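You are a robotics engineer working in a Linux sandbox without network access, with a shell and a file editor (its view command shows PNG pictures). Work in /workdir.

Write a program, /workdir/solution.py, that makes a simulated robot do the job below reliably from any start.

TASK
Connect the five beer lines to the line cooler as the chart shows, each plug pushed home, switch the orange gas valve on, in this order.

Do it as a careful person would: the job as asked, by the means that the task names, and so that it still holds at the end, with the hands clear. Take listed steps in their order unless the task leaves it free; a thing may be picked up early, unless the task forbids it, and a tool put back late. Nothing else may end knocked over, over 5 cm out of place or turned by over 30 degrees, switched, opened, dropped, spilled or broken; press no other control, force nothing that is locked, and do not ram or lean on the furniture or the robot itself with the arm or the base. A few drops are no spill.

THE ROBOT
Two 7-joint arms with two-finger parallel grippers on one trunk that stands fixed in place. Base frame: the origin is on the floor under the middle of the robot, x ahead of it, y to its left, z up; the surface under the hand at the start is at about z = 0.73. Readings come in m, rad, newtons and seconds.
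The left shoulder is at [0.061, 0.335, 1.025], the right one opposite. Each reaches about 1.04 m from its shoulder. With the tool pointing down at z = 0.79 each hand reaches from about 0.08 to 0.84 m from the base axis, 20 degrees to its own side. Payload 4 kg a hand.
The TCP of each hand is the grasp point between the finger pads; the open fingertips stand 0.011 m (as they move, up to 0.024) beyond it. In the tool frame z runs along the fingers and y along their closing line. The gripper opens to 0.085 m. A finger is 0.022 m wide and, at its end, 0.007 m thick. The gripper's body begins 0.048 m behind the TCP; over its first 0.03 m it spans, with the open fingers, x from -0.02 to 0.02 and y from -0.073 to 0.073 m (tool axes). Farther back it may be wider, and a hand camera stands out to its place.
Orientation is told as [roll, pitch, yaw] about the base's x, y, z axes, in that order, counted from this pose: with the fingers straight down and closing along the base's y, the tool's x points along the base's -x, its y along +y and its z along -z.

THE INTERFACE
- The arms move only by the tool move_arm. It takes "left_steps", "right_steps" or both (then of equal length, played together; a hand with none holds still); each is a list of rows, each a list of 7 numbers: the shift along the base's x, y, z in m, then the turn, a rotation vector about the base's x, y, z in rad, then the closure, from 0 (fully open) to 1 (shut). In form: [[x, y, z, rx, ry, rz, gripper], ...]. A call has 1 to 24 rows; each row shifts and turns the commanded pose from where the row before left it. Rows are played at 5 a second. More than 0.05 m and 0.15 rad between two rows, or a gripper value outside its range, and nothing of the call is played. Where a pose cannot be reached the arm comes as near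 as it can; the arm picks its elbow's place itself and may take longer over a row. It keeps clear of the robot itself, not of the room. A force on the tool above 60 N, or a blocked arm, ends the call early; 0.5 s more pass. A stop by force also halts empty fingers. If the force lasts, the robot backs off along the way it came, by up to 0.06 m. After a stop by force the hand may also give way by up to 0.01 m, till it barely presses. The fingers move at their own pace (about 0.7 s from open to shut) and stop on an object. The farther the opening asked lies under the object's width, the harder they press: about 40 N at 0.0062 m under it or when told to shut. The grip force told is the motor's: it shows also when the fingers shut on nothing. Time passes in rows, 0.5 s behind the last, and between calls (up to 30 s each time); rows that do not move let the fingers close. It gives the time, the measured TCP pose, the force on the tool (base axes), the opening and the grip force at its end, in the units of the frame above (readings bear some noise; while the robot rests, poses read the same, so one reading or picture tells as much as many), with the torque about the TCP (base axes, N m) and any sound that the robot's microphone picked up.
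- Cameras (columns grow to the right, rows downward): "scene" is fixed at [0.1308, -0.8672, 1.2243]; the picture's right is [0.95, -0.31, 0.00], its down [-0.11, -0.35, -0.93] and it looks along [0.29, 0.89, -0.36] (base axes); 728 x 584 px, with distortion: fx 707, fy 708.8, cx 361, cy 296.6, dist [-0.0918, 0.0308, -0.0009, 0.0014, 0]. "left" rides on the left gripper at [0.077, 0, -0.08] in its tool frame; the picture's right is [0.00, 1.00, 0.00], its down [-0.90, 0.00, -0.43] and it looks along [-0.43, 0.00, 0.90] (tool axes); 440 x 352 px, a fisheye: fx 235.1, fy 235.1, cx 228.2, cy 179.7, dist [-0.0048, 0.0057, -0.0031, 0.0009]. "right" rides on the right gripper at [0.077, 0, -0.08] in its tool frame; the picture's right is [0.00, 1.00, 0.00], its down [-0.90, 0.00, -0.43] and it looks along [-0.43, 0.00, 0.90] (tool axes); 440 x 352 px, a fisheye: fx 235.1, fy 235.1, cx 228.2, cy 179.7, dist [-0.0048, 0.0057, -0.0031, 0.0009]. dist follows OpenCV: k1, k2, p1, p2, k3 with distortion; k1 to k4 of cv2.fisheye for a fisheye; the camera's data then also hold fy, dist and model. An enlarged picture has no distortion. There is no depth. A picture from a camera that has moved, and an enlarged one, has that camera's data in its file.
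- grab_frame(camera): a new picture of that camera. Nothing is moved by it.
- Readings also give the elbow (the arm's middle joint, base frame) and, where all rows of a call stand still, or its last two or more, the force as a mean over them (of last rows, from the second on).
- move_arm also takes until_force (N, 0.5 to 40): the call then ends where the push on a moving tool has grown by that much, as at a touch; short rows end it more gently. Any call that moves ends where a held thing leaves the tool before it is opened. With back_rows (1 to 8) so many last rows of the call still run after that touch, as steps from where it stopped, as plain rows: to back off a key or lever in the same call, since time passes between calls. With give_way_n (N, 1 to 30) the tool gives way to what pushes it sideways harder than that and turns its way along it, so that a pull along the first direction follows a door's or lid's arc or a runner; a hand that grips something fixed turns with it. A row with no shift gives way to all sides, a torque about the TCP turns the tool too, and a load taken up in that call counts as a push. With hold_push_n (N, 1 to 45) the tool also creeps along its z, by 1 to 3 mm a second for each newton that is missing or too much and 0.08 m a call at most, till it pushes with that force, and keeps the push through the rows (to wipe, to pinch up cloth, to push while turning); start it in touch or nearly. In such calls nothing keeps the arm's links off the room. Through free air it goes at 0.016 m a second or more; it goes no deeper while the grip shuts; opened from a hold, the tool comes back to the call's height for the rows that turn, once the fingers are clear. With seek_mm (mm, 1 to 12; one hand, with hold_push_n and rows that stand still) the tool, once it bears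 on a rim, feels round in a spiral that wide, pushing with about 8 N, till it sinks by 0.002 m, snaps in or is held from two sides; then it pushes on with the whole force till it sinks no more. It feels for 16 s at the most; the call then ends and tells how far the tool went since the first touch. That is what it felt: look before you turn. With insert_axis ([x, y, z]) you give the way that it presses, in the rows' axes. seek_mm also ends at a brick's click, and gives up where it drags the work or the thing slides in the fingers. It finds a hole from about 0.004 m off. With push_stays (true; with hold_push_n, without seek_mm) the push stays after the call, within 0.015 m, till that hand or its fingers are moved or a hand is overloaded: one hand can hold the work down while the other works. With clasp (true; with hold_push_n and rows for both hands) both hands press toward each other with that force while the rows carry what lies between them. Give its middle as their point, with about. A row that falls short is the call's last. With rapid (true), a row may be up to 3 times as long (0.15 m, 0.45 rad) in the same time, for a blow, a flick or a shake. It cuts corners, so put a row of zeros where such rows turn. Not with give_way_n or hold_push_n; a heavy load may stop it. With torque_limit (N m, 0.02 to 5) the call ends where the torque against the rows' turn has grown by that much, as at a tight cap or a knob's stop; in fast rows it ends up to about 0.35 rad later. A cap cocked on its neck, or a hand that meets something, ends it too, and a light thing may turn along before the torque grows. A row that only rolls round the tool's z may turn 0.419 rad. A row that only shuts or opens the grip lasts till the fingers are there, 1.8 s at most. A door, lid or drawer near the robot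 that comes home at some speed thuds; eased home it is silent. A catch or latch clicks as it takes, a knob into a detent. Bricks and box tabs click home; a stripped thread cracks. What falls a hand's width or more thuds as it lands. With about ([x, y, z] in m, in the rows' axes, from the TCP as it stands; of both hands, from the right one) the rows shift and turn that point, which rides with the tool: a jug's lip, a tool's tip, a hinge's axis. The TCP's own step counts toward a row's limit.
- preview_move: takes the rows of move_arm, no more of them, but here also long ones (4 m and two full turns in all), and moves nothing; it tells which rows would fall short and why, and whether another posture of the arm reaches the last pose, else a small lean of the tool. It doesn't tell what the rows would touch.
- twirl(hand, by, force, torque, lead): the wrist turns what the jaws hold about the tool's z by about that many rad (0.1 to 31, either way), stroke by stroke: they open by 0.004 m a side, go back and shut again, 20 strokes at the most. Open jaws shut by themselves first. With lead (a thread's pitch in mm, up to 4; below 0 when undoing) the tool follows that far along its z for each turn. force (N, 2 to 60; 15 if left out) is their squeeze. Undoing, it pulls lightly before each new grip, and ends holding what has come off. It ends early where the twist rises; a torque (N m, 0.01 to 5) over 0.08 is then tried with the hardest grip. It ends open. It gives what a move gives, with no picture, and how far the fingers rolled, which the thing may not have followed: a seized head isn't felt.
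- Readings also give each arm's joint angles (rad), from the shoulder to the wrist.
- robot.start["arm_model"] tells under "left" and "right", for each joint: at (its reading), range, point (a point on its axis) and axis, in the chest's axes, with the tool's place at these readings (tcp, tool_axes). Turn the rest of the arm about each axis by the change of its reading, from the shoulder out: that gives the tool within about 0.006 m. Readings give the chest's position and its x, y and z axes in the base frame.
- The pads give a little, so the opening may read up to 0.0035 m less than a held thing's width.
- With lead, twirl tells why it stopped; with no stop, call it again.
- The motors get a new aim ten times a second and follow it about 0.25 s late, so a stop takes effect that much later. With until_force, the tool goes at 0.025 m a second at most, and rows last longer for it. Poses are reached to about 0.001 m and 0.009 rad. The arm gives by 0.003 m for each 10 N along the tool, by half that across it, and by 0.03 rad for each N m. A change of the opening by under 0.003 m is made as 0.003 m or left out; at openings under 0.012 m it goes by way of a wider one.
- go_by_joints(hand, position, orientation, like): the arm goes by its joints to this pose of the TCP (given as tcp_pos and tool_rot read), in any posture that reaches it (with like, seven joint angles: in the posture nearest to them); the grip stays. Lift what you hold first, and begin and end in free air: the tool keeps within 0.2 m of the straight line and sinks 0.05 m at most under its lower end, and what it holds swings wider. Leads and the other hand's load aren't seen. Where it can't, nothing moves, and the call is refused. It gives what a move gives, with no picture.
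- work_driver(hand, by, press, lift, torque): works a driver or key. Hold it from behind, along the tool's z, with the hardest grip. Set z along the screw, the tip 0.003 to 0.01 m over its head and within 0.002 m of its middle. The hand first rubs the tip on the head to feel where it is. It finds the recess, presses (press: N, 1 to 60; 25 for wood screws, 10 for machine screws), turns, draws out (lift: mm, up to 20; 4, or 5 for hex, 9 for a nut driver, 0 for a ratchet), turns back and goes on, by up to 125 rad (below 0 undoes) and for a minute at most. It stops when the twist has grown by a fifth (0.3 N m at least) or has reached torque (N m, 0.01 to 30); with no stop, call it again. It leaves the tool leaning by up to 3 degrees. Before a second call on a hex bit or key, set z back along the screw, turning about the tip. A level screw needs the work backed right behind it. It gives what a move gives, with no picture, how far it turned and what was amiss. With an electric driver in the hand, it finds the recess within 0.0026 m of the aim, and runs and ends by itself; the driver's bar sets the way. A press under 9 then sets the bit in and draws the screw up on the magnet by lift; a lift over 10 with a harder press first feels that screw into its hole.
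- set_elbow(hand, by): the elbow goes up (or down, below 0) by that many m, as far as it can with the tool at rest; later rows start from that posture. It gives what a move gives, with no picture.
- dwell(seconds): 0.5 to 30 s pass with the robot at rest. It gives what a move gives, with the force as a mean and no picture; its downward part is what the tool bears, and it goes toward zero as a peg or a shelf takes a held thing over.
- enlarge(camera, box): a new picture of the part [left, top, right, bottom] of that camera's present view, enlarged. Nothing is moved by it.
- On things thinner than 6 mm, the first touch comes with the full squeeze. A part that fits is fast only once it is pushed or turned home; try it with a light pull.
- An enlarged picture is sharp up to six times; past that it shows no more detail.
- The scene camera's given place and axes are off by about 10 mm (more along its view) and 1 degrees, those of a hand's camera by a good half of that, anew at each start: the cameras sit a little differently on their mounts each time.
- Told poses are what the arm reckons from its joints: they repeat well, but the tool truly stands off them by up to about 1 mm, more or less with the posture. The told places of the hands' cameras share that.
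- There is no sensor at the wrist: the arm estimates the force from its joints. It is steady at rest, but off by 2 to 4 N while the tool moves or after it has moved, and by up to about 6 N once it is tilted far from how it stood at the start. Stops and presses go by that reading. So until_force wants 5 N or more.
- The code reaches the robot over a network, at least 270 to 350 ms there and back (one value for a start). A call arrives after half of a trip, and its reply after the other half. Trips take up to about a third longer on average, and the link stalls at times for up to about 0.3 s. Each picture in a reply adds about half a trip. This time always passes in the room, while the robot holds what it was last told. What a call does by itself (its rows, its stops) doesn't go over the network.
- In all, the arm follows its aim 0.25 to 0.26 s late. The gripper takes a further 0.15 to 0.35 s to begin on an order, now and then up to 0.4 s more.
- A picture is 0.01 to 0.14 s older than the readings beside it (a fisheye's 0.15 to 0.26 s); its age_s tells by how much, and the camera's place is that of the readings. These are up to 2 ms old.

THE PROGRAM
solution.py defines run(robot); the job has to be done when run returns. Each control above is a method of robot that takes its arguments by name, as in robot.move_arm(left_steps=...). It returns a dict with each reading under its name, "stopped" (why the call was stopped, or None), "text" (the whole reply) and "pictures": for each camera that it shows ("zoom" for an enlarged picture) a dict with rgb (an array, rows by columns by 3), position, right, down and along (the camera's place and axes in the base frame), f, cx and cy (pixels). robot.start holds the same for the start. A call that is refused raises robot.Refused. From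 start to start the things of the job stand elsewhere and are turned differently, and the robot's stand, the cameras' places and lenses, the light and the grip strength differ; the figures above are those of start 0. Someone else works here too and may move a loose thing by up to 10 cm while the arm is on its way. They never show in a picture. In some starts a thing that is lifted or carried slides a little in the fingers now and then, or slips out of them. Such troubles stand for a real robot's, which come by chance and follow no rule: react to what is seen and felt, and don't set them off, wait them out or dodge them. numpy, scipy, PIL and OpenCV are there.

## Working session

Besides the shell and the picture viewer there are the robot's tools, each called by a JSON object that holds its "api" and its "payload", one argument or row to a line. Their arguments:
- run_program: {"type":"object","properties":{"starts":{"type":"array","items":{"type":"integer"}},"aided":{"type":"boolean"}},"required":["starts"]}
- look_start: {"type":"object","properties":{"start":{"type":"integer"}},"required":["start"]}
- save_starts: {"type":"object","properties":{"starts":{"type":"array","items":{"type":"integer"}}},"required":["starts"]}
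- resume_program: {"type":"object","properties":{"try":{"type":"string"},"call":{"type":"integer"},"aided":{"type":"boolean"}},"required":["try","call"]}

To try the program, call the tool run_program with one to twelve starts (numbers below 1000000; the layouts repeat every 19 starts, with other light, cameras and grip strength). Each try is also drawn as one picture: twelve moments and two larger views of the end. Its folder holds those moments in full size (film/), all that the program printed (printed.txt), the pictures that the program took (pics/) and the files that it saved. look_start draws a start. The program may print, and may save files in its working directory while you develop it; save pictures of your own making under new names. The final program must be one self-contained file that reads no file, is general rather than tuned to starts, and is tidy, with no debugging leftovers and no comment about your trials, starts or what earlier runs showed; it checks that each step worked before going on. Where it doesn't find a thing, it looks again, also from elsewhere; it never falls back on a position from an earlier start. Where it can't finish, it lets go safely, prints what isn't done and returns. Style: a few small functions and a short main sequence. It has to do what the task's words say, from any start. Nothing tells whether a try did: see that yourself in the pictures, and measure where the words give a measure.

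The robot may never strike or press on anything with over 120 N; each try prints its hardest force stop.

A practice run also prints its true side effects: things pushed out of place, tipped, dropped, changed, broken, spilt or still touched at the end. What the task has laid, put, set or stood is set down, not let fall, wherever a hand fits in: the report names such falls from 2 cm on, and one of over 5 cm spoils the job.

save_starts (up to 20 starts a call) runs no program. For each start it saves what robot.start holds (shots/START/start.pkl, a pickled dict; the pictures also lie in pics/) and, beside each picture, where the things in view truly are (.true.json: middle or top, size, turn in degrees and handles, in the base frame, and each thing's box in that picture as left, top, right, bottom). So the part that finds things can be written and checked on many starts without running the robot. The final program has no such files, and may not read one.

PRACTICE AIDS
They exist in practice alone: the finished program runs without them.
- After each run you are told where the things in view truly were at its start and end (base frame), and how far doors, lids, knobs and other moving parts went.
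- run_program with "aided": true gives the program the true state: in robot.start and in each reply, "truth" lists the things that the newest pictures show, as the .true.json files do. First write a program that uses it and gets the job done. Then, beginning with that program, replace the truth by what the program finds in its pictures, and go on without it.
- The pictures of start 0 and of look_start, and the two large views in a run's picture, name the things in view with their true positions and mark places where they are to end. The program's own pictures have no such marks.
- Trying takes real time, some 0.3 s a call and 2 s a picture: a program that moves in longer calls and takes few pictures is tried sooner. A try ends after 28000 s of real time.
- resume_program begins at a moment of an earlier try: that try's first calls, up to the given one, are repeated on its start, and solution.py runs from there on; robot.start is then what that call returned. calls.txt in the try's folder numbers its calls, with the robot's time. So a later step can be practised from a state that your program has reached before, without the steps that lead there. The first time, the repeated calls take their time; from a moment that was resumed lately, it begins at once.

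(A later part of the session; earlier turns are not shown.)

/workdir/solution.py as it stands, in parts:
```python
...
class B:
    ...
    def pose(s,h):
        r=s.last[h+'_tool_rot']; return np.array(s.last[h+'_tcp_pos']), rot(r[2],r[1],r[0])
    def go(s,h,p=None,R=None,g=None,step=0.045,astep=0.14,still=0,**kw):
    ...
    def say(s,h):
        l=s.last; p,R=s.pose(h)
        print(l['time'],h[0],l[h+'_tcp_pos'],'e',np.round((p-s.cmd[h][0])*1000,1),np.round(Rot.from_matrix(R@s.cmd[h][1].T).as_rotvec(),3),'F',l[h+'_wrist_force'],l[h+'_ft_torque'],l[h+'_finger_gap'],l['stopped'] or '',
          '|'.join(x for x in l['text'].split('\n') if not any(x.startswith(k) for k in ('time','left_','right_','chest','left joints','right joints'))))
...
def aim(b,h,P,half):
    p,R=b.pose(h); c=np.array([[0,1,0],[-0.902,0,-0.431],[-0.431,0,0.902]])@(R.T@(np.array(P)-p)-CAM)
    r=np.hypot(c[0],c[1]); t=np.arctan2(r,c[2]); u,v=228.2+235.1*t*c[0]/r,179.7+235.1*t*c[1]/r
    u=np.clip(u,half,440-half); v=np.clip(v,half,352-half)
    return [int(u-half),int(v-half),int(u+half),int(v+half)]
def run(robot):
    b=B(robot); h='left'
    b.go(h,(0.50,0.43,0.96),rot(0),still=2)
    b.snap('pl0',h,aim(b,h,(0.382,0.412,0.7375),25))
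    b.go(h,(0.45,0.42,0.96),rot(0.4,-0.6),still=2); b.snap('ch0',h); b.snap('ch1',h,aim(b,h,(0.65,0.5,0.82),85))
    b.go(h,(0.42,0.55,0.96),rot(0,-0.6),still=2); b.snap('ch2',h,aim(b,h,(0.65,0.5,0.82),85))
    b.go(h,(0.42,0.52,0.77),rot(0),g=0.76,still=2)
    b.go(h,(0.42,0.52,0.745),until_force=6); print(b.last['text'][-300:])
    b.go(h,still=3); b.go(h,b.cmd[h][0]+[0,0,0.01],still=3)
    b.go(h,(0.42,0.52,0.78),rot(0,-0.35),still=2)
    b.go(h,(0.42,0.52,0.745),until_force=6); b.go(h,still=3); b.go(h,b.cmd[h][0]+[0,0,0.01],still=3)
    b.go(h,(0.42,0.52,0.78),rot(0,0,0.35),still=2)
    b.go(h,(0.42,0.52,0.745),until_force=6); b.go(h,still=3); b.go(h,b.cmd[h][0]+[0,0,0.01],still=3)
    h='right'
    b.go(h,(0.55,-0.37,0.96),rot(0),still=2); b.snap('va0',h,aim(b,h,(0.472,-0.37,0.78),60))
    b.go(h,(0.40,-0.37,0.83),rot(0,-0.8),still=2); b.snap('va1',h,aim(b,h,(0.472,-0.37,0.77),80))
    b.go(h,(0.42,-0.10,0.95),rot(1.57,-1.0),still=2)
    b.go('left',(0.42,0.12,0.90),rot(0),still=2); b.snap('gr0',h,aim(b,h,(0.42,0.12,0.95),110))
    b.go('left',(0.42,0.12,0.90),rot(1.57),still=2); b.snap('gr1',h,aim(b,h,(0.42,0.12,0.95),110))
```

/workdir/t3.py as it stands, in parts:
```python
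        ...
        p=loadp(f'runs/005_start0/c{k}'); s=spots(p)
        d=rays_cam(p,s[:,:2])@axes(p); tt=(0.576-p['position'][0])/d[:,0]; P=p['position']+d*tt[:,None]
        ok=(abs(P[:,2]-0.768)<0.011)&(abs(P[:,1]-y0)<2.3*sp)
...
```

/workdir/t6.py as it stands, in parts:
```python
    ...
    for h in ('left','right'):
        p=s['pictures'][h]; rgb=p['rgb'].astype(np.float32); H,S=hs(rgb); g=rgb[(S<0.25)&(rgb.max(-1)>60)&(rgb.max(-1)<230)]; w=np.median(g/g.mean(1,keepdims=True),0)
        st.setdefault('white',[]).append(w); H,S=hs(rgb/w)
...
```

```bash
mkdir -p /workdir/src; cd /workdir/src; cat > a_base.py <<'EOF'
"""Connects the five beer lines as the chart shows, then switches the gas on.

The hand cameras find the sockets (which also calibrates them), read the chart
and find each plug; a plug is measured again in the hand before it is pushed home.
Lengths are in m, angles in rad, forces in N, places in the base frame.
"""
import itertools
from collections import namedtuple

import cv2
import numpy as np
from scipy import ndimage, optimize
from scipy.spatial.transform import Rotation

UP = np.array([0.0, 0.0, 1.0])
HUES = {"yellow": 49, "red": 3, "blue": 221, "green": 129, "purple": 293}
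COLOURS = list(HUES)

# The things of the job. A plug is measured from the middle of its coloured body.
COUNTER_Z, SOCKET_HEIGHT, HOLE_RADIUS = 0.73, 0.040, 0.0042
COOLER_PITCH, RAIL_PITCH = 0.05, 0.06
PLUG_RADIUS, PLUG_FRONT, PLUG_TIP, PLUG_COLLAR = 0.0075, 0.015, 0.031, -0.021
STEM = PLUG_TIP - PLUG_FRONT
BAR_LENGTH, BAR_PITCH = 0.117, 0.032
HANDLE_TOP, HANDLE_LENGTH, HANDLE_HEEL = 0.060, 0.068, 0.011

# The robot, in tool axes.
FINGERS_DOWN = np.diag([-1.0, 1.0, -1.0])
CAMERA_AT = np.array([0.077, 0.0, -0.08])
CAMERA_LOOKS = np.array([-0.431, 0.0, 0.902])
FINGERTIP, WRIST, FULL_GAP = 0.0237, -0.31, 0.085
LEAST_YAW = -1.4
TRAVEL_Z = 0.98

Pose = namedtuple("Pose", "at axes")
Plug = namedtuple("Plug", "at axis")
Box = namedtuple("Box", "at axes half")


class CannotFinish(Exception):
    """The job has to be left undone."""


# ---------------------------------------------------------------- geometry

def unit(v):
    return v / np.linalg.norm(v, axis=-1, keepdims=True)


def heading(yaw, rise=0.0):
    return np.array([np.cos(yaw) * np.cos(rise), np.sin(yaw) * np.cos(rise), np.sin(rise)])


def yaw_of(v):
    return np.arctan2(v[1], v[0])


def level_axes(yaw):
    """Columns: ahead, left and up."""
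    return np.column_stack([heading(yaw), heading(yaw + np.pi / 2), UP])


def attitude(yaw, roll=0.0, lean=0.0):
    """Tool axes for fingers that lean ahead toward yaw and are rolled about that heading."""
    return Rotation.from_euler("ZXY", [yaw, roll, -lean]).as_matrix() @ FINGERS_DOWN


def angles_of(axes):
    """The inverse of attitude, with the yaw within the wrist's range."""
    yaw, roll, pitch = Rotation.from_matrix(axes @ FINGERS_DOWN).as_euler("ZXY")
    return np.array([(yaw - LEAST_YAW) % (2 * np.pi) + LEAST_YAW, roll, -pitch])


def shifted(pose, by):
    return Pose(pose.at + by, pose.axes)


def at_height(pose, z):
    return shifted(pose, (z - pose.at[2]) * UP)


def between(start, end, step=0.04, turn=0.12):
    """Poses in even steps after start, up to end."""
    first, last = angles_of(start.axes), angles_of(end.axes)
    count = int(max(np.linalg.norm(end.at - start.at) / step, np.linalg.norm(last - first) / turn)) + 1
    return [Pose(start.at + k * (end.at - start.at), attitude(*(first + k * (last - first))))
            for k in np.arange(1, count + 1) / count]


def grid(middle, across, down, width, height, pixel):
    """The points of a flat picture of that size."""
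    u = np.arange(-round(width / pixel / 2), round(width / pixel / 2) + 1) * pixel
    v = np.arange(-round(height / pixel / 2), round(height / pixel / 2) + 1) * pixel
    return middle + u[None, :, None] * across + v[:, None, None] * down


def clearance(points, boxes):
    """Each point's distance to the nearest box; below zero inside one."""
    least = np.full(points.shape[:-1], 1.0)
    for box in boxes:
        out = np.abs((points - box.at) @ box.axes) - box.half
        least = np.minimum(least, np.linalg.norm(np.maximum(out, 0), axis=-1) + np.minimum(out.max(-1), 0))
    return least


def hand_outline(gap):
    """Points on the edges of the gripper and its cameras, in tool axes."""
    half = gap / 2
    finger = [(0.011, half + 0.007, FINGERTIP), (0.011, half + 0.012, 0.012), (0.011, half + 0.0135, -0.008),
              (0.0135, half + 0.031, -0.019), (0.0135, 0.067, -0.064), (0.0135, 0.067, -0.075)]
    knuckle = [(0.0195, half + 0.016, -0.011), (0.0195, 0.02, -0.08), (0.03, 0.03, -0.098),
               (0.034, 0.034, -0.3)]
    lamp = [(-0.06, 0.02, -0.083), (-0.06, 0.02, -0.12)]
    camera = [(0.06, 0.02, -0.068), (0.098, 0.02, -0.078), (0.098, 0.02, -0.11), (0.085, 0.046, -0.135)]
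    points = []
    for edge, sides in ((finger, (1, -1)), (knuckle, (1, -1)), (lamp, (1,)), (camera, (1,))):
        line = np.vstack([np.linspace(a, b, int(np.linalg.norm(np.subtract(a, b)) / 0.012) + 2)
                          for a, b in zip(edge, edge[1:])])
        points += [line * (x, y, 1) for x in sides for y in (1, -1)]
    return np.vstack(points)


# ---------------------------------------------------------------- pictures

class View:
    """A picture of a hand camera; mount is that camera's shift and turn off its told place."""

    def __init__(self, picture, tool_axes, mount):
        self.picture, self.tool_axes = picture, tool_axes
        self.rgb = picture["rgb"].astype(np.float32)
        self.focal = np.array([picture["f"], picture.get("fy", picture["f"])])
        self.middle = np.array([picture["cx"], picture["cy"]])
        self.remount(mount)

    def remount(self, mount):
        turn = Rotation.from_rotvec(self.tool_axes @ mount[3:]).as_matrix()
        self.origin = self.picture["position"] + self.tool_axes @ mount[:3]
        self.axes = turn @ np.column_stack([self.picture[k] for k in ("right", "down", "along")])

    def radius(self, angle):
        """How far out in the picture a ray at that angle to the lens's axis lies."""
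        if self.picture.get("model") != "fisheye":
            return np.tan(np.minimum(angle, 1.5))
        return angle * np.polyval([*self.picture["dist"][::-1], 1], np.minimum(angle, 1.5) ** 2)

    def project(self, points):
        seen = (points - self.origin) @ self.axes
        out = np.hypot(seen[..., 0], seen[..., 1]) + 1e-12
        return seen[..., :2] * (self.radius(np.arctan2(out, seen[..., 2])) / out)[..., None] * self.focal + self.middle

    def rays(self, pixels):
        flat = (np.asarray(pixels) - self.middle) / self.focal
        out = np.linalg.norm(flat, axis=-1, keepdims=True) + 1e-12
        table = np.linspace(0, 1.45, 2000)
        angle = np.interp(out, self.radius(table), table)
        return np.concatenate([flat / out * np.sin(angle), np.cos(angle)], -1) @ self.axes.T

    def on_plane(self, pixels, point, normal):
        rays = self.rays(pixels)
        return self.origin + rays * (((point - self.origin) @ normal) / (rays @ normal))[..., None]

    def warp(self, image, points):
        """What image, laid over this picture, shows at a grid of points."""
        pixels = self.project(points).astype(np.float32)
        return cv2.remap(image, pixels[..., 0], pixels[..., 1], cv2.INTER_LINEAR)

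    def grey(self):
        return self.rgb.mean(-1)

    def tint(self, hue, spread=16):
        """For each pixel, from 0 to 1, how surely it has that hue."""
        red, green, blue = np.moveaxis(cv2.GaussianBlur(self.rgb, (0, 0), 0.5), -1, 0)
        a, b = red - (green + blue) / 2, (green - blue) * 0.866
        strength = np.hypot(a, b) / (np.maximum(np.maximum(red, green), blue) + 10)
        off = np.abs((np.degrees(np.arctan2(b, a)) - hue + 180) % 360 - 180)
        return (np.clip((strength - 0.15) / 0.2, 0, 1) * np.clip((spread + 4 - off) / 8, 0, 1)).astype(np.float32)

    def colour(self, name):
        return self.tint(HUES[name], 16 if name in ("yellow", "red") else 26)


def blobs(mask, least):
    """The pixels (column, row) of each patch of the mask with at least that area."""
    labels, _ = ndimage.label(mask)
    found = []
    for number, (rows, columns) in enumerate(ndimage.find_objects(labels), 1):
        pixels = np.argwhere(labels[rows, columns] == number)[:, ::-1] + (columns.start, rows.start)
        if len(pixels) >= least:
            found.append(pixels)
    return found


def bar_of(points):
    """The two ends and the width of the bar that flat points fill."""
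    middle = points.mean(0)
    spread, directions = np.linalg.eigh(np.cov(points.T))
    width, length = np.sqrt(12 * np.maximum(spread, 0))
    return middle + np.outer([-0.5, 0.5], directions[:, 1] * length), width


# ---------------------------------------------------------------- the hands

class Hand:
    """One arm with its gripper and camera."""

    def __init__(self, robot, name):
        self.robot, self.name, self.reply = robot, name, robot.start
        self.shoulder = np.add(robot.start["chest position"], robot.start["arm_model"][name]["point"][1])
        self.aim, self.opening, self.mount = self.pose, FULL_GAP, np.zeros(6)
        self.parked = False

    @property
    def pose(self):
        turn = Rotation.from_euler("xyz", self.reply[self.name + "_tool_rot"]).as_matrix()
        return Pose(np.array(self.reply[self.name + "_tcp_pos"]), turn @ FINGERS_DOWN)

    @property
    def force(self):
        return np.array(self.reply[self.name + "_wrist_force"])

    @property
    def gap(self):
        return self.reply[self.name + "_finger_gap"]

    def strain(self, pose):
        """How far the wrist would lie outside the range that the arm reaches with ease."""
        reach = np.linalg.norm(pose.at + WRIST * pose.axes[:, 2] - self.shoulder)
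        return max(0.255 - reach, reach - 0.70, 0.0)

    def play(self, poses, **options):
        """Steps the aim through the poses. False if the robot stopped on the way."""
        rows, self.parked = [], False
        for pose in poses:
            turn = Rotation.from_matrix(pose.axes @ self.aim.axes.T).as_rotvec()
            rows.append([float(v) for v in (*(pose.at - self.aim.at), *turn, 1 - self.opening / FULL_GAP)])
            self.aim = pose
        for first in range(0, len(rows), 24):
            self.reply = self.robot.move_arm(**{self.name + "_steps": rows[first:first + 24]}, **options)
            if self.reply["stopped"] or "out of reach" in self.reply["text"]:
                self.aim = self.pose
            if self.reply["stopped"]:
                return False
        return True

    def move(self, *goals, guard=None, settle=False):
        """Goes by way of the goals; with guard, until the force has grown by that much. True on arrival."""
        poses = []
        for start, end in zip((self.aim,) + goals, goals):
            poses += between(start, end)
        done = self.play(poses + [goals[-1]] * (2 * settle), **({"until_force": guard} if guard else {}))
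        return done and np.linalg.norm(self.pose.at - goals[-1].at) < 0.006

    def travel(self, goal):
        """Goes to the goal over the top of everything on the counter."""
        z = max(TRAVEL_Z, min(self.aim.at[2], goal.at[2]))
        way = [at_height(pose, z) for pose in (self.aim, goal) if pose.at[2] < z - 0.005]
        return self.move(*way, goal, settle=True)

    def grip(self, opening):
        self.opening = opening
        self.play([self.aim] * 3)

    def park(self):
        if not self.parked:
            self.travel(Pose(self.shoulder * (1, 1.85, 1) + (0.24, 0, 0.17), attitude(0)))
        self.parked = True

    def look(self, target=None, size=0.0):
        """A picture; with a target, one enlarged to about that size around it."""
        if target is None:
            picture = self.robot.grab_frame(camera=self.name)["pictures"][self.name]
            return View(picture, self.pose.axes, self.mount)
        pose, lens = self.pose, self.robot.start["pictures"][self.name]
        seen = (target - pose.at) @ pose.axes - CAMERA_AT - self.mount[:3]
        seen = seen @ np.column_stack([(0, 1, 0), np.cross(CAMERA_LOOKS, (0, 1, 0)), CAMERA_LOOKS])
        out = np.hypot(*seen[:2]) + 1e-9
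        pixel = seen[:2] / out * np.arctan2(out, seen[2]) * lens["f"] + (lens["cx"], lens["cy"])
        frame = np.array(lens["rgb"].shape[1::-1])
        half = min(np.arctan2(size / 2, np.linalg.norm(seen)) * lens["f"], frame[1] / 2)
        pixel = np.clip(pixel, half, frame - half)
        box = [int(v) for v in (*(pixel - half), *(pixel + half))]
        return View(self.robot.enlarge(camera=self.name, box=box)["pictures"]["zoom"], pose.axes, self.mount)


def facing(target, axes, distance):
    """The pose with those axes in which the hand camera looks at the target from that distance."""
    return Pose(target - axes @ (CAMERA_AT + distance * CAMERA_LOOKS), axes)
EOF
cat > b_cell.py <<'EOF'


# ---------------------------------------------------------------- the sockets

class Row:
    """Five sockets side by side in an upright face, counted from the left."""

    def __init__(self, middle, yaw, pitch):
        self.middle, self.yaw, self.pitch = middle, yaw, pitch
        self.sightings = []

    @property
    def inward(self):
        return heading(self.yaw)

    @property
    def left(self):
        return heading(self.yaw + np.pi / 2)

    @property
    def holes(self):
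        return self.middle + np.outer(2 - np.arange(5), self.left * self.pitch)

    def box(self, middle, half):
        """A box placed in the row's own axes: inward, left and up."""
        return Box(self.middle + level_axes(self.yaw) @ middle, level_axes(self.yaw), np.array(half))

    def signs(self, view, image, width):
        """What stands over each socket, seen from straight ahead."""
        return [view.warp(image, grid(hole + 0.0205 * UP, -self.left, -UP, width, 0.026, 0.0005))
                for hole in self.holes]


def dark_spots(view, size):
    """The pixels at the middles of dark, oval spots of about that size on a light ground."""
    grey = view.grey()
    ground = cv2.morphologyEx(grey, cv2.MORPH_CLOSE, np.ones((int(size) * 2 + 3,) * 2, np.uint8))
    dark = 1 - grey / np.maximum(ground, 1)
    spots = []
    for pixels in blobs((dark > 0.4) & (ground > 35), max(4, 0.12 * size ** 2)):
        spread = np.linalg.eigvalsh(np.cov(pixels.T, bias=True)) + 1 / 12
        filled = len(pixels) / (4 * np.pi * np.sqrt(spread.prod()))
        if filled > 0.92 and spread[1] < 6 * spread[0] and 4 * np.sqrt(spread[1]) < 1.9 * size:
            spots.append(np.average(pixels, 0, dark[pixels[:, 1], pixels[:, 0]] - 0.35))
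    return np.reshape(spots, (-1, 2))


def spot_row(view, pitch):
    """The row of sockets with that pitch, or None if the view doesn't show it."""
    spots = dark_spots(view, 2 * HOLE_RADIUS * view.focal[0] / 0.4)
    spots = spots[view.rays(spots)[:, 2] < -0.2]
    points = view.on_plane(spots, (COUNTER_Z + SOCKET_HEIGHT) * UP, UP)
    best, least = None, 0.009
    for a, b in itertools.combinations(points, 2):
        scale = 4 * pitch / np.linalg.norm(a - b)
        if abs(scale - 1) < 0.085 and abs(a[1] - b[1]) > abs(a[0] - b[0]):
            misses = [np.linalg.norm(points - (a + k * (b - a)), axis=1).min() for k in (0.25, 0.5, 0.75)]
            cost = np.minimum(misses, 0.005).sum() + 0.02 * abs(scale - 1)
            if cost < least:
                yaw = yaw_of(np.cross((a - b) * np.sign(a[1] - b[1]), UP))
                best, least = Row((a + b) / 2, yaw, pitch), cost
    return best


def sight_holes(view, row):
    """The numbers and the pixels of the row's holes that the view shows."""
    spots = dark_spots(view, 2 * HOLE_RADIUS * view.focal[0] / np.linalg.norm(row.middle - view.origin))
    offsets = view.on_plane(spots, row.middle, row.inward)[:, None] - row.holes
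    best, most = (np.zeros(0, int), np.zeros((0, 2))), 2.0
    for offset in offsets[np.linalg.norm(offsets, axis=-1) < 0.024]:
        spot, number = np.nonzero(np.linalg.norm(offsets - offset, axis=-1) < 0.009)
        votes = len(set(number)) - np.linalg.norm(offset) / 0.015
        if len(number) >= 3 and votes + 1 > most:
            best, most = (number, spots[spot]), votes + 1
    return best


def adjust(rows, hands):
    """Fits the rows' places and the cameras' mounts to all sightings of the holes."""
    def misses(values):
        for hand, mount in zip(hands, values[:12].reshape(2, 6)):
            hand.mount = mount.copy()
        found = [values[:12] / np.tile([0.02] * 3 + [0.03] * 3, 2)]
        for row, place, guess in zip(rows, values[12:].reshape(-1, 4), start[12:].reshape(-1, 4)):
            row.middle, row.yaw = place[:3].copy(), place[3]
            found.append((place - guess) / (0.1, 0.1, 0.02, 0.2))
            for hand, view, numbers, pixels in row.sightings:
                view.remount(hand.mount)
                found.append((view.project(row.holes[numbers]) - pixels).ravel())
        return np.concatenate(found)

    start = np.concatenate([hand.mount for hand in hands] + [[*row.middle, row.yaw] for row in rows])
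    misses(optimize.least_squares(misses, start, loss="soft_l1", f_scale=0.7, x_scale=0.01).x)


class Cell:
    """What is known of the workplace: the hands, the two rows of sockets and what stands in the way."""

    def __init__(self, robot):
        self.hands = [Hand(robot, "left"), Hand(robot, "right")]
        self.cooler = self.rail = self.valve = None
        self.fixtures, self.seated, self.last_seen = [], set(), {}

    @property
    def counter(self):
        return (self.cooler.middle[2] + self.rail.middle[2]) / 2 - SOCKET_HEIGHT

    @property
    def obstacles(self):
        cooler = [self.cooler.box((0.07, 0, 0), (0.07, 0.134, 0.06))]
        rail = [self.rail.box((0.03, 0, 0), (0.03, 0.154, 0.031)),
                self.rail.box((0.03, 0, 0), (0.022, 0.142, 0.148))]
        plugs = [s.row.box((-0.018, (2 - s.number) * s.row.pitch, 0), (0.018, 0.008, 0.008)) for s in self.seated]
        return cooler + rail + plugs + self.fixtures

    def use(self, hand):
        """Gets the other hand out of the way of this one."""
        for other in self.hands:
            if other is not hand:
                other.park()
        return hand

    def nearest_hand(self, point):
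        return self.use(min(self.hands, key=lambda hand: np.linalg.norm(point - hand.shoulder)))

    def room(self, poses, gap=0.025):
        """The least distance between a hand in these poses and the obstacles."""
        outline = hand_outline(gap)
        return clearance(np.array([pose.at + outline @ pose.axes.T for pose in poses]), self.obstacles).min()


def find_row(cell, hand, pitch):
    """Looks along the counter, from the hand's own side on, for the row with that pitch."""
    side = np.sign(hand.shoulder[1])
    for y, yaw, x in ((0.16, 0, 0.36), (0.08, 0.2, 0.34), (0.22, -0.15, 0.42), (0.0, 0, 0.42), (0.3, 0.2, 0.42)):
        hand.travel(Pose(np.array([x, side * y, TRAVEL_Z]), attitude(side * yaw, lean=0.42)))
        row = spot_row(hand.look(hand.pose.at + hand.pose.axes @ (CAMERA_AT + CAMERA_LOOKS), 1.3), pitch)
        if row:
            return row
    raise CannotFinish("the sockets were not found")


def survey_row(cell, hand, row, wanted):
    """Sights the row's holes from several sides, which also calibrates the hand's camera."""
    rows = [cell.cooler, cell.rail]
    angles = ((0, 0, 0.3), (0, 0.45, 0.4), (0.5, 0, 0.45), (0, 0, 0.75), (-0.5, 0, 0.45), (0, -0.45, 0.4),
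              (0.3, 0.3, 0.6), (-0.3, -0.3, 0.6), (0.3, 0, 0.2), (-0.3, 0, 0.2))
    for yaw, roll, lean in angles:
        pose = facing(row.middle + 0.012 * UP, attitude(row.yaw + yaw, roll, lean), 0.23)
        if wanted and not hand.strain(pose) and cell.room([pose], FULL_GAP) > 0.02:
            go = hand.move if cell.room(between(hand.aim, pose), FULL_GAP) > 0.02 else hand.travel
            go(pose)
            hand.move(hand.aim, settle=True)
            view = hand.look()
            numbers, pixels = sight_holes(view, row)
            if len(numbers):
                row.sightings.append((hand, view, numbers, pixels))
                adjust(rows, cell.hands)
                wanted -= 1


def survey(cell):
    left, right = cell.hands
    cell.rail = find_row(cell, cell.use(right), RAIL_PITCH)
    cell.cooler = find_row(cell, cell.use(left), COOLER_PITCH)
    for hand, own, other in ((left, cell.cooler, cell.rail), (right, cell.rail, cell.cooler)):
        survey_row(cell, cell.use(hand), own, 4)
        survey_row(cell, hand, other, 4)
    if min(len(cell.cooler.sightings), len(cell.rail.sightings)) < 3:
        raise CannotFinish("the sockets could not be measured")


# ---------------------------------------------------------------- the chart

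Socket = namedtuple("Socket", "row number colour")


def chart_point(along, row):
    """Flat chart coordinates: along the bars from their middle, and down from the top bar."""
    return np.stack(np.broadcast_arrays(along, np.multiply(row, BAR_PITCH)), -1).astype(np.float32)


def through(homography, points):
    return cv2.perspectiveTransform(points.reshape(1, -1, 2), homography).reshape(points.shape)


def spot_chart(view):
    """The homography from the chart to the picture and the bars' colours from the top, or None."""
    tints = np.dstack([view.colour(name) for name in COLOURS])
    bars = []
    for layer in np.moveaxis(tints, -1, 0):
        for pixels in blobs(layer > 0.5, 50):
            ends, width = bar_of(pixels)
            length = np.linalg.norm(ends[1] - ends[0])
            if 5 * width < length < 25 * width and len(pixels) > 0.8 * length * width:
                rays = view.rays(ends)
                bars.append(ends if np.cross(rays[0], rays[1])[2] < 0 else ends[::-1])

    def shares(rows):
        u, v = np.round(through(homography, chart_point(np.linspace(-0.45, 0.45, 15) * BAR_LENGTH, rows[:, None]))).T
        return tints[v.clip(0, len(tints) - 1).astype(int), u.clip(0, tints.shape[1] - 1).astype(int)].mean(0)

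    best, most = None, 3.3
    for upper, lower in itertools.permutations(bars, 2):
        if view.rays(upper)[:, 2].sum() < view.rays(lower)[:, 2].sum():
            continue
        for first, second in itertools.combinations(range(5), 2):
            corners = chart_point(np.array([-0.5, 0.5, -0.5, 0.5]) * BAR_LENGTH, [first, first, second, second])
            homography = cv2.getPerspectiveTransform(corners, np.vstack([upper, lower]).astype(np.float32))
            on_bars = shares(np.arange(5.0))
            rows, colours = optimize.linear_sum_assignment(-on_bars)
            score = on_bars[rows, colours].sum() - shares(np.arange(4) + 0.5).sum() + 0.1 * (second - first)
            if score > most and on_bars[rows, colours].min() > 0.4:
                best, most = (homography, [COLOURS[k] for k in colours]), score
    return best


def chart_box(view, homography):
    """The chart as an obstacle, placed by the size of its bars in the view."""
    flat = chart_point(np.array([-0.5, 0.5, -0.5, 0.5]) * BAR_LENGTH, [0, 0, 4, 4])
    rays = view.rays(through(homography, flat)) @ view.axes
    _, turn, shift = cv2.solvePnP(np.c_[flat, np.zeros(4)], rays[:, :2] / rays[:, 2:], np.eye(3), None,
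                                  flags=cv2.SOLVEPNP_IPPE)
    axes = view.axes @ cv2.Rodrigues(turn)[0]
    middle = view.origin + view.axes @ shift.ravel() + axes @ (-0.013, 0.045, 0.04)
    return Box(middle, axes, np.array([0.148, 0.125, 0.046]))


def match_numerals(cell, view, homography):
    """For each bar, the cooler port under the numeral that stands beside the bar; None if unclear."""
    signs = np.median([cell.cooler.signs(seen, seen.grey(), 0.02) for _, seen, _, _ in cell.cooler.sightings], 0)
    likeness = np.zeros((5, 5))
    for bar in range(5):
        for pixel in (0.00058, 0.00063, 0.00068):
            flat = grid(chart_point(0.705 * BAR_LENGTH, bar), np.array([1, 0]), np.array([0, 1]), 0.04, 0.046, pixel)
            pixels = through(homography, flat.astype(np.float32))
            patch = cv2.remap(view.grey(), pixels[..., 0], pixels[..., 1], cv2.INTER_LINEAR)
            scores = [cv2.matchTemplate(patch, sign.astype(np.float32), cv2.TM_CCOEFF_NORMED).max() for sign in signs]
            likeness[bar] = np.maximum(likeness[bar], scores)
    ranked = sorted((likeness[range(5), ports].sum(), ports) for ports in itertools.permutations(range(5)))
    return ranked[-1][1] if ranked[-1][0] > max(3.0, ranked[-2][0] + 0.15) else None


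def outlet_numbers(rail):
    """For each colour, the fob outlet under the label of that colour."""
    shares = np.mean([[np.mean(rail.signs(view, view.colour(name), 0.05), (1, 2)) for name in COLOURS]
                      for _, view, _, _ in rail.sightings], 0)
    colours, numbers = optimize.linear_sum_assignment(-shares)
    if shares[colours, numbers].min() < 0.1:
        raise CannotFinish("the labels of the fob outlets could not be read")
    return dict(zip(COLOURS, numbers))


def read_chart(cell):
    """The ten sockets, line by line from the cooler port nearest to the rail: its outlet, then its port."""
    row, outlets = cell.cooler, outlet_numbers(cell.rail)
    for side, yaw, back in ((0.2, 0.35, 0.13), (0.3, 0.1, 0.1), (0.1, 0.7, 0.1), (0, 0, 0.15), (-0.4, 0, 0.15)):
        pose = at_height(Pose(row.middle + side * row.left - back * row.inward, attitude(row.yaw + yaw, lean=0.6)), 1.0)
        hand = cell.nearest_hand(pose.at)
        hand.travel(pose)
        view = hand.look()
        chart = spot_chart(view)
        if chart:
            view = hand.look(chart_box(view, chart[0]).at, 0.36)
            chart = spot_chart(view)
        ports = chart and match_numerals(cell, view, chart[0])
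        if ports:
            cell.fixtures.append(chart_box(view, chart[0]))
            lines = sorted(zip(ports, chart[1]), key=lambda line: np.linalg.norm(row.holes[line[0]] - cell.rail.middle))
            return [socket for port, colour in lines
                    for socket in (Socket(cell.rail, outlets[colour], colour), Socket(row, port, colour))]
    raise CannotFinish("the chart could not be read")
EOF
cat > dev.py <<'EOF'


# ---- development tracing
import pickle as _pk, sys as _sys
np.set_printoptions(precision=4, suppress=True, linewidth=200)
_N = [0]
_T = {'truth': {}}
_look, _play = Hand.look, Hand.play
def _who():
    f = _sys._getframe(2)
    while f.f_code.co_name in ('move', 'travel', 'grip', 'park', 'play', '<lambda>'): f = f.f_back
    return f.f_code.co_name
def _look2(self, *a, **k):
    v = _look(self, *a, **k); _N[0] += 1
    name = f'v{_N[0]:03d}_{_who()}'; v.name = name
    _pk.dump(dict(picture=v.picture, tool=v.tool_axes, mount=self.mount, hand=self.name, pose=tuple(self.pose), gap=self.gap, truth=_T.get('last')), open(name + '.pkl', 'wb'))
    print('  PIC', name, 'call', _T.get('n'))
    return v
def _play2(self, poses, **k):
    r = _play(self, poses, **k); l = self.reply
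    extra = '|'.join(x for x in l['text'].split('\n') if not x.startswith(('time', 'left_', 'right_', 'chest', 'left joints', 'right joints', 'stopped')))
    print(f"   m{_T.get('n')} {l['time']} {_who()} {self.name[0]} n{len(poses)}", self.pose.at, np.round(angles_of(self.pose.axes), 2), 'e', np.round(1000 * (self.pose.at - poses[-1].at), 1), 'F', self.force, self.gap, (l['stopped'] or '')[:90], extra[:200])
    return r
Hand.look, Hand.play = _look2, _play2
class _R:
    def __init__(s, r): s._r = r; _T['n'] = 0
    def __getattr__(s, k):
        v = getattr(s._r, k)
        if k in ('start', 'Refused'): return v
        def call(**kw):
            rep = v(**kw); _T['n'] += 1
            if rep.get('truth') and rep.get('pictures'): _T['last'] = rep['truth']
            return rep
        return call
def _trace(name, show=lambda r: r):
    f = globals()[name]
    def g(*a, **k):
        r = f(*a, **k); print(' ', name, '->', show(r)); return r
    globals()[name] = g
_run = run
def run(robot): _run(_R(robot))
EOF
cat > m_survey.py <<'EOF'


def run(robot):
    cell = Cell(robot)
    survey(cell)
    for r in (cell.cooler, cell.rail): print('ROW', r.middle, r.yaw, [(h.name[0], len(n), round(float(np.abs(v.project(r.holes[n])-p).max()),1)) for h,v,n,p in r.sightings])
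    print('MOUNT', [h.mount for h in cell.hands])
    s = read_chart(cell)
    print('WIRING', [(x.colour, int(x.number)) for x in s], cell.fixtures[0].at)
    for hand, y in zip(cell.hands, (0.15, -0.27)):
        cell.use(hand)
        hand.travel(facing(cell.cooler.middle + (-0.12, y, -0.03), attitude(0, lean=-0.3), 0.31)); hand.look()
        hand.look(cell.cooler.middle + (-0.13, y+0.03, -0.03), 0.3)
    hand.travel(facing(cell.rail.middle + (-0.1, -0.2, 0), attitude(0, lean=0), 0.3)); hand.look()
EOF
cat a_base.py b_cell.py m_survey.py dev.py > ../solution.py; cd ..; python3 -c "import solution"
```

```text
(no output)
```

{"api": "run_program", "payload": {
  "starts": [2,8],
  "aided": true
}}

```text
start 2: the program ran to its end; ended at 118 s after 74 calls; force stops 0; side effects: none; picture: runs/007_start2/film.png
truly, at the start (base frame, m): yellow line middle [0.229, 0.257, 0.733]; yellow plug middle [0.246, 0.414, 0.737], turned -9.0 degrees; yellow plug middle [0.281, 0.406, 0.737], turned -11.0 degrees; red line middle [0.403, -0.134, 0.767]; red plug middle [0.27, -0.058, 0.737], turned -119.0 degrees; red plug middle [0.3, -0.027, 0.737], turned -140.0 degrees; blue line middle [0.441, 0.217, 0.733]; blue plug middle [0.406, 0.365, 0.737], turned -166.0 degrees; blue plug middle [0.44, 0.376, 0.737], turned 21.0 degrees; green line middle [0.416, -0.148, 0.733]; green plug middle [0.385, -0.017, 0.737], turned -146.0 degrees; green plug middle [0.414, 0.004, 0.737], turned 40.0 degrees; purple line middle [0.332, 0.15, 0.733]; purple plug middle [0.322, 0.308, 0.737], turned 171.0 degrees; purple plug middle [0.358, 0.306, 0.737], turned 2.0 degrees; orange gas valve middle [0.372, -0.311, 0.784], turned to 0.0 degrees (shut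 0.0, open 90.0)
truly, at the end (base frame, m): yellow line middle [0.229, 0.257, 0.733]; yellow plug middle [0.246, 0.414, 0.737], turned -9.0 degrees; yellow plug middle [0.281, 0.406, 0.737], turned -11.0 degrees; red line middle [0.403, -0.134, 0.767]; red plug middle [0.27, -0.058, 0.737], turned -119.0 degrees; red plug middle [0.3, -0.027, 0.737], turned -140.0 degrees; blue line middle [0.441, 0.217, 0.733]; blue plug middle [0.406, 0.365, 0.737], turned -166.0 degrees; blue plug middle [0.44, 0.376, 0.737], turned 21.0 degrees; green line middle [0.416, -0.148, 0.733]; green plug middle [0.385, -0.017, 0.737], turned -146.0 degrees; green plug middle [0.414, 0.004, 0.737], turned 40.0 degrees; purple line middle [0.332, 0.15, 0.733]; purple plug middle [0.322, 0.308, 0.737], turned 171.0 degrees; purple plug middle [0.358, 0.306, 0.737], turned 2.0 degrees; orange gas valve middle [0.372, -0.311, 0.784], turned to 0.0 degrees (shut 0.0, open 90.0)
truly, parts that move: orange gas valve turns from 0 (shut) to 90 (open) degrees: 0 at the start, 0 to 0 on the way, 0 at the end
shoulder); short by 0.034 m and 0.035 rad)
   m57 89.8 survey_row r n3 [ 0.3905 -0.1013  0.8735] [0.19 0.01 0.63] e [ 0.  -0.1 -0.1] F [ 2.6 -0.7  1.8] 0.0852  
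  PIC v019_survey_row call 58
   m59 91.3 survey_row r n9 [ 0.3927 -0.0908  0.8751] [0.19 0.02 0.6 ] e [ -38.6 -316.9  -27.6] F [ 1.9 -1.9  2.1] 0.0852  right hand out of reach, approached as far as the arm can: row 1 (row 1: joint 1 at its end (1 is at the shoulder); short by 0.025 m and 0.035 rad)
   m60 92.8 survey_row r n3 [ 0.3926 -0.0909  0.875 ] [0.19 0.02 0.61] e [-0.1 -0.1 -0.1] F [ 1.9 -2.   2. ] 0.0852  
  PIC v020_survey_row call 61
ROW [0.4762 0.2401 0.7702] 0.002884802732558859 [('l', 5, 0.2), ('l', 5, 0.1), ('l', 5, 0.1), ('l', 5, 0.1)]
ROW [ 0.4763 -0.0997  0.7699] 0.0022063799793441423 [('l', 4, 0.1), ('l', 5, 0.2), ('l', 5, 0.3), ('l', 5, 0.4), ('r', 4, 0.1), ('r', 5, 0.2), ('r', 5, 0.1), ('r', 5, 0.3)]
MOUNT [array([-0.0008,  0.003 , -0.0059, -0.0064, -0.0054,  0.0014]), array([ 0.0023, -0.0008,  0.0055,  0.0005,  0.0068, -0.0043])]
   m62 98.2 use r n20 [ 0.3057 -0.586   1.1804] [0.01 0.   0.04] e [  6.5  34.1 -14.5] F [ 2.1  1.9 -1.2] 0.0852  right hand out of reach, approached as far as the arm can: row 18 (row 18: joint 6, 7 at its end (1 is at the shoulder); short by 0.037 m and 0.035 rad)
   m63 100.8 read_chart l n8 [0.3461 0.4405 0.9999] [0.36 0.01 0.6 ] e [ 0.5  0.8 -0.1] F [-2.2 -1.3 -0.2] 0.0852  
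  PIC v021_read_chart call 64
  PIC v022_read_chart call 65
WIRING [('green', 3), ('green', 4), ('red', 1), ('red', 3), ('purple', 4), ('purple', 2), ('yellow', 0), ('yellow', 1), ('blue', 2), ('blue', 0)] [0.601  0.5649 0.8175]
   m66 105.3 run l n12 [0.3609 0.3905 0.948 ] [ 0.   0.  -0.3] e [-0.2  0.4  0.4] F [-1.3 -1.1 -0.3] 0.0852  
  PIC v023_run call 67
  PIC v024_run call 68
   m69 109.1 use l n12 [0.3065 0.588  1.1651] [ 0.    0.   -0.04] e [  8.6 -31.7 -29.8] F [-2.3 -2.6 -2.5] 0.0852  left hand out of reach, approached as far as the arm can: row 9 (row 9: joint 6, 7 at its end (1 is at the shoulder); short by 0.01 m and 0.0 rad)
   m70 113.3 run r n18 [ 0.3614 -0.0352  0.9815] [-0.  -0.  -0.3] e [ 0.3 -5.3 33.9] F [ 2.2  2.2 -1.6] 0.0852  right hand out of reach, approached as far as the arm can: row 15 (row 15: joint 1 at its end (1 is at the shoulder); short by 0.006 m and 0.0 rad)
  PIC v025_run call 71
  PIC v026_run call 72
   m73 117.1 run r n10 [ 0.3234 -0.2996  0.9608] [ 0.    0.   -0.01] e [-0.6  0.1  0.3] F [ 1.7 -0.5  1.2] 0.0852  
  PIC v027_run call 74

start 8: the program ran to its end; ended at 116 s after 74 calls; force stops 0; side effects: none; picture: runs/007_start8/film.png
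truly, at the start (base frame, m): yellow line middle [0.328, 0.184, 0.735]; yellow plug middle [0.296, 0.337, 0.738], turned -44.0 degrees; yellow plug middle [0.315, 0.34, 0.742], turned 1.0 degrees; red line middle [0.273, -0.17, 0.733]; red plug middle [0.242, -0.016, 0.737], turned 20.0 degrees; red plug middle [0.278, -0.012, 0.737], turned -177.0 degrees; blue line middle [0.428, 0.349, 0.733]; blue plug middle [0.472, 0.494, 0.737], turned 163.0 degrees; blue plug middle [0.507, 0.486, 0.737], turned -11.0 degrees; green line middle [0.384, -0.129, 0.733]; green plug middle [0.363, -0.004, 0.737], turned -178.0 degrees; green plug middle [0.398, -0.001, 0.737], turned 9.0 degrees; purple line middle [0.333, 0.329, 0.733]; purple plug middle [0.376, 0.481, 0.737], turned 150.0 degrees; purple plug middle [0.409, 0.467, 0.737], turned -18.0 degrees; orange gas valve middle [0.372, -0.261, 0.784], turned to 0.0 degrees (shut 0.0, open 90.0)
truly, at the end (base frame, m): yellow line middle [0.328, 0.184, 0.735]; yellow plug middle [0.296, 0.337, 0.738], turned -44.0 degrees; yellow plug middle [0.315, 0.34, 0.742], turned 1.0 degrees; red line middle [0.273, -0.17, 0.733]; red plug middle [0.242, -0.016, 0.737], turned 20.0 degrees; red plug middle [0.278, -0.012, 0.737], turned -177.0 degrees; blue line middle [0.428, 0.349, 0.733]; blue plug middle [0.472, 0.494, 0.737], turned 163.0 degrees; blue plug middle [0.507, 0.486, 0.737], turned -11.0 degrees; green line middle [0.384, -0.129, 0.733]; green plug middle [0.363, -0.004, 0.737], turned -178.0 degrees; green plug middle [0.398, -0.001, 0.737], turned 9.0 degrees; purple line middle [0.333, 0.329, 0.733]; purple plug middle [0.376, 0.481, 0.737], turned 150.0 degrees; purple plug middle [0.409, 0.467, 0.737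], turned -18.0 degrees; orange gas valve middle [0.372, -0.261, 0.784], turned to 0.0 degrees (shut 0.0, open 90.0)
truly, parts that move: orange gas valve turns from 0 (shut) to 90 (open) degrees: 0 at the start, 0 to 0 on the way, 0 at the end
houlder); short by 0.036 m and 0.035 rad)
   m57 88.4 survey_row r n3 [ 0.398  -0.0626  0.8789] [0.28 0.01 0.58] e [-0.1  0.   0. ] F [-0.3  0.  -3. ] 0.0853  
  PIC v019_survey_row call 58
   m59 89.9 survey_row r n9 [ 0.3986 -0.061   0.8797] [0.28 0.01 0.58] e [ -33.  -336.4  -23.2] F [-0.6  2.  -5. ] 0.0853  right hand out of reach, approached as far as the arm can: row 1 (row 1: joint 1 at its end (1 is at the shoulder); short by 0.036 m and 0.035 rad)
   m60 91.4 survey_row r n3 [ 0.3985 -0.0612  0.8795] [0.28 0.01 0.58] e [-0.1 -0.2 -0.2] F [-0.7  2.2 -4.9] 0.0853  
  PIC v020_survey_row call 61
ROW [0.4765 0.2895 0.7704] 0.0042469938041626515 [('l', 5, 0.3), ('l', 5, 0.2), ('l', 5, 0.5), ('l', 5, 0.3)]
ROW [ 0.4762 -0.0503  0.77  ] 0.003926440887680553 [('l', 5, 0.1), ('l', 5, 0.4), ('l', 5, 0.1), ('l', 5, 0.4), ('r', 4, 0.3), ('r', 5, 0.4), ('r', 5, 0.4), ('r', 5, 0.3)]
MOUNT [array([-0.0023,  0.0001,  0.0076, -0.0006,  0.0035,  0.0058]), array([-0.0062,  0.0023,  0.0061,  0.0075, -0.0044, -0.0144])]
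   m62 96.8 use r n21 [ 0.3061 -0.5863  1.1806] [0.01 0.   0.04] e [  4.9  33.6 -14.3] F [-0.2  2.4 -1.5] 0.0853  right hand out of reach, approached as far as the arm can: row 19 (row 19: joint 6, 7 at its end (1 is at the shoulder); short by 0.037 m and 0.035 rad)
   m63 99.3 read_chart l n8 [0.3459 0.4886 1.0004] [0.36 0.   0.6 ] e [ 0.3 -0.3  0.4] F [ 2.5 -1.1 -1. ] 0.0853  
  PIC v021_read_chart call 64
  PIC v022_read_chart call 65
WIRING [('green', 3), ('green', 4), ('red', 1), ('red', 3), ('purple', 4), ('purple', 2), ('yellow', 0), ('yellow', 1), ('blue', 2), ('blue', 0)] [0.6014 0.6144 0.8181]
   m66 103.8 run l n12 [0.3619 0.4393 0.9486] [ 0.   0.  -0.3] e [ 0.5 -0.2  0.8] F [-0.8  1.5  0.4] 0.0853  
  PIC v023_run call 67
  PIC v024_run call 68
   m69 107.4 use l n11 [0.3061 0.5889 1.1625] [ 0.    0.   -0.04] e [ 10.4 -27.9 -32.4] F [ 0.9 -1.8  0. ] 0.0853  left hand out of reach, approached as far as the arm can: row 8 (row 8: joint 6, 7 at its end (1 is at the shoulder); short by 0.009 m and 0.0 rad)
   m70 111.8 run r n20 [ 0.3593 -0.0338  0.9979] [-0.    0.   -0.27] e [ -2.1 -53.3  50.1] F [-0.6 -0.7  0.3] 0.0853  right hand out of reach, approached as far as the arm can: row 16 (row 16: joint 1 at its end (1 is at the shoulder); short by 0.019 m and 0.017 rad)
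  PIC v025_run call 71
  PIC v026_run call 72
   m73 115.5 run r n9 [ 0.3231 -0.2513  0.9609] [ 0.  0. -0.] e [-0.8 -1.   0.3] F [ 0.4  0.9 -0.3] 0.0853  
  PIC v027_run call 74
```

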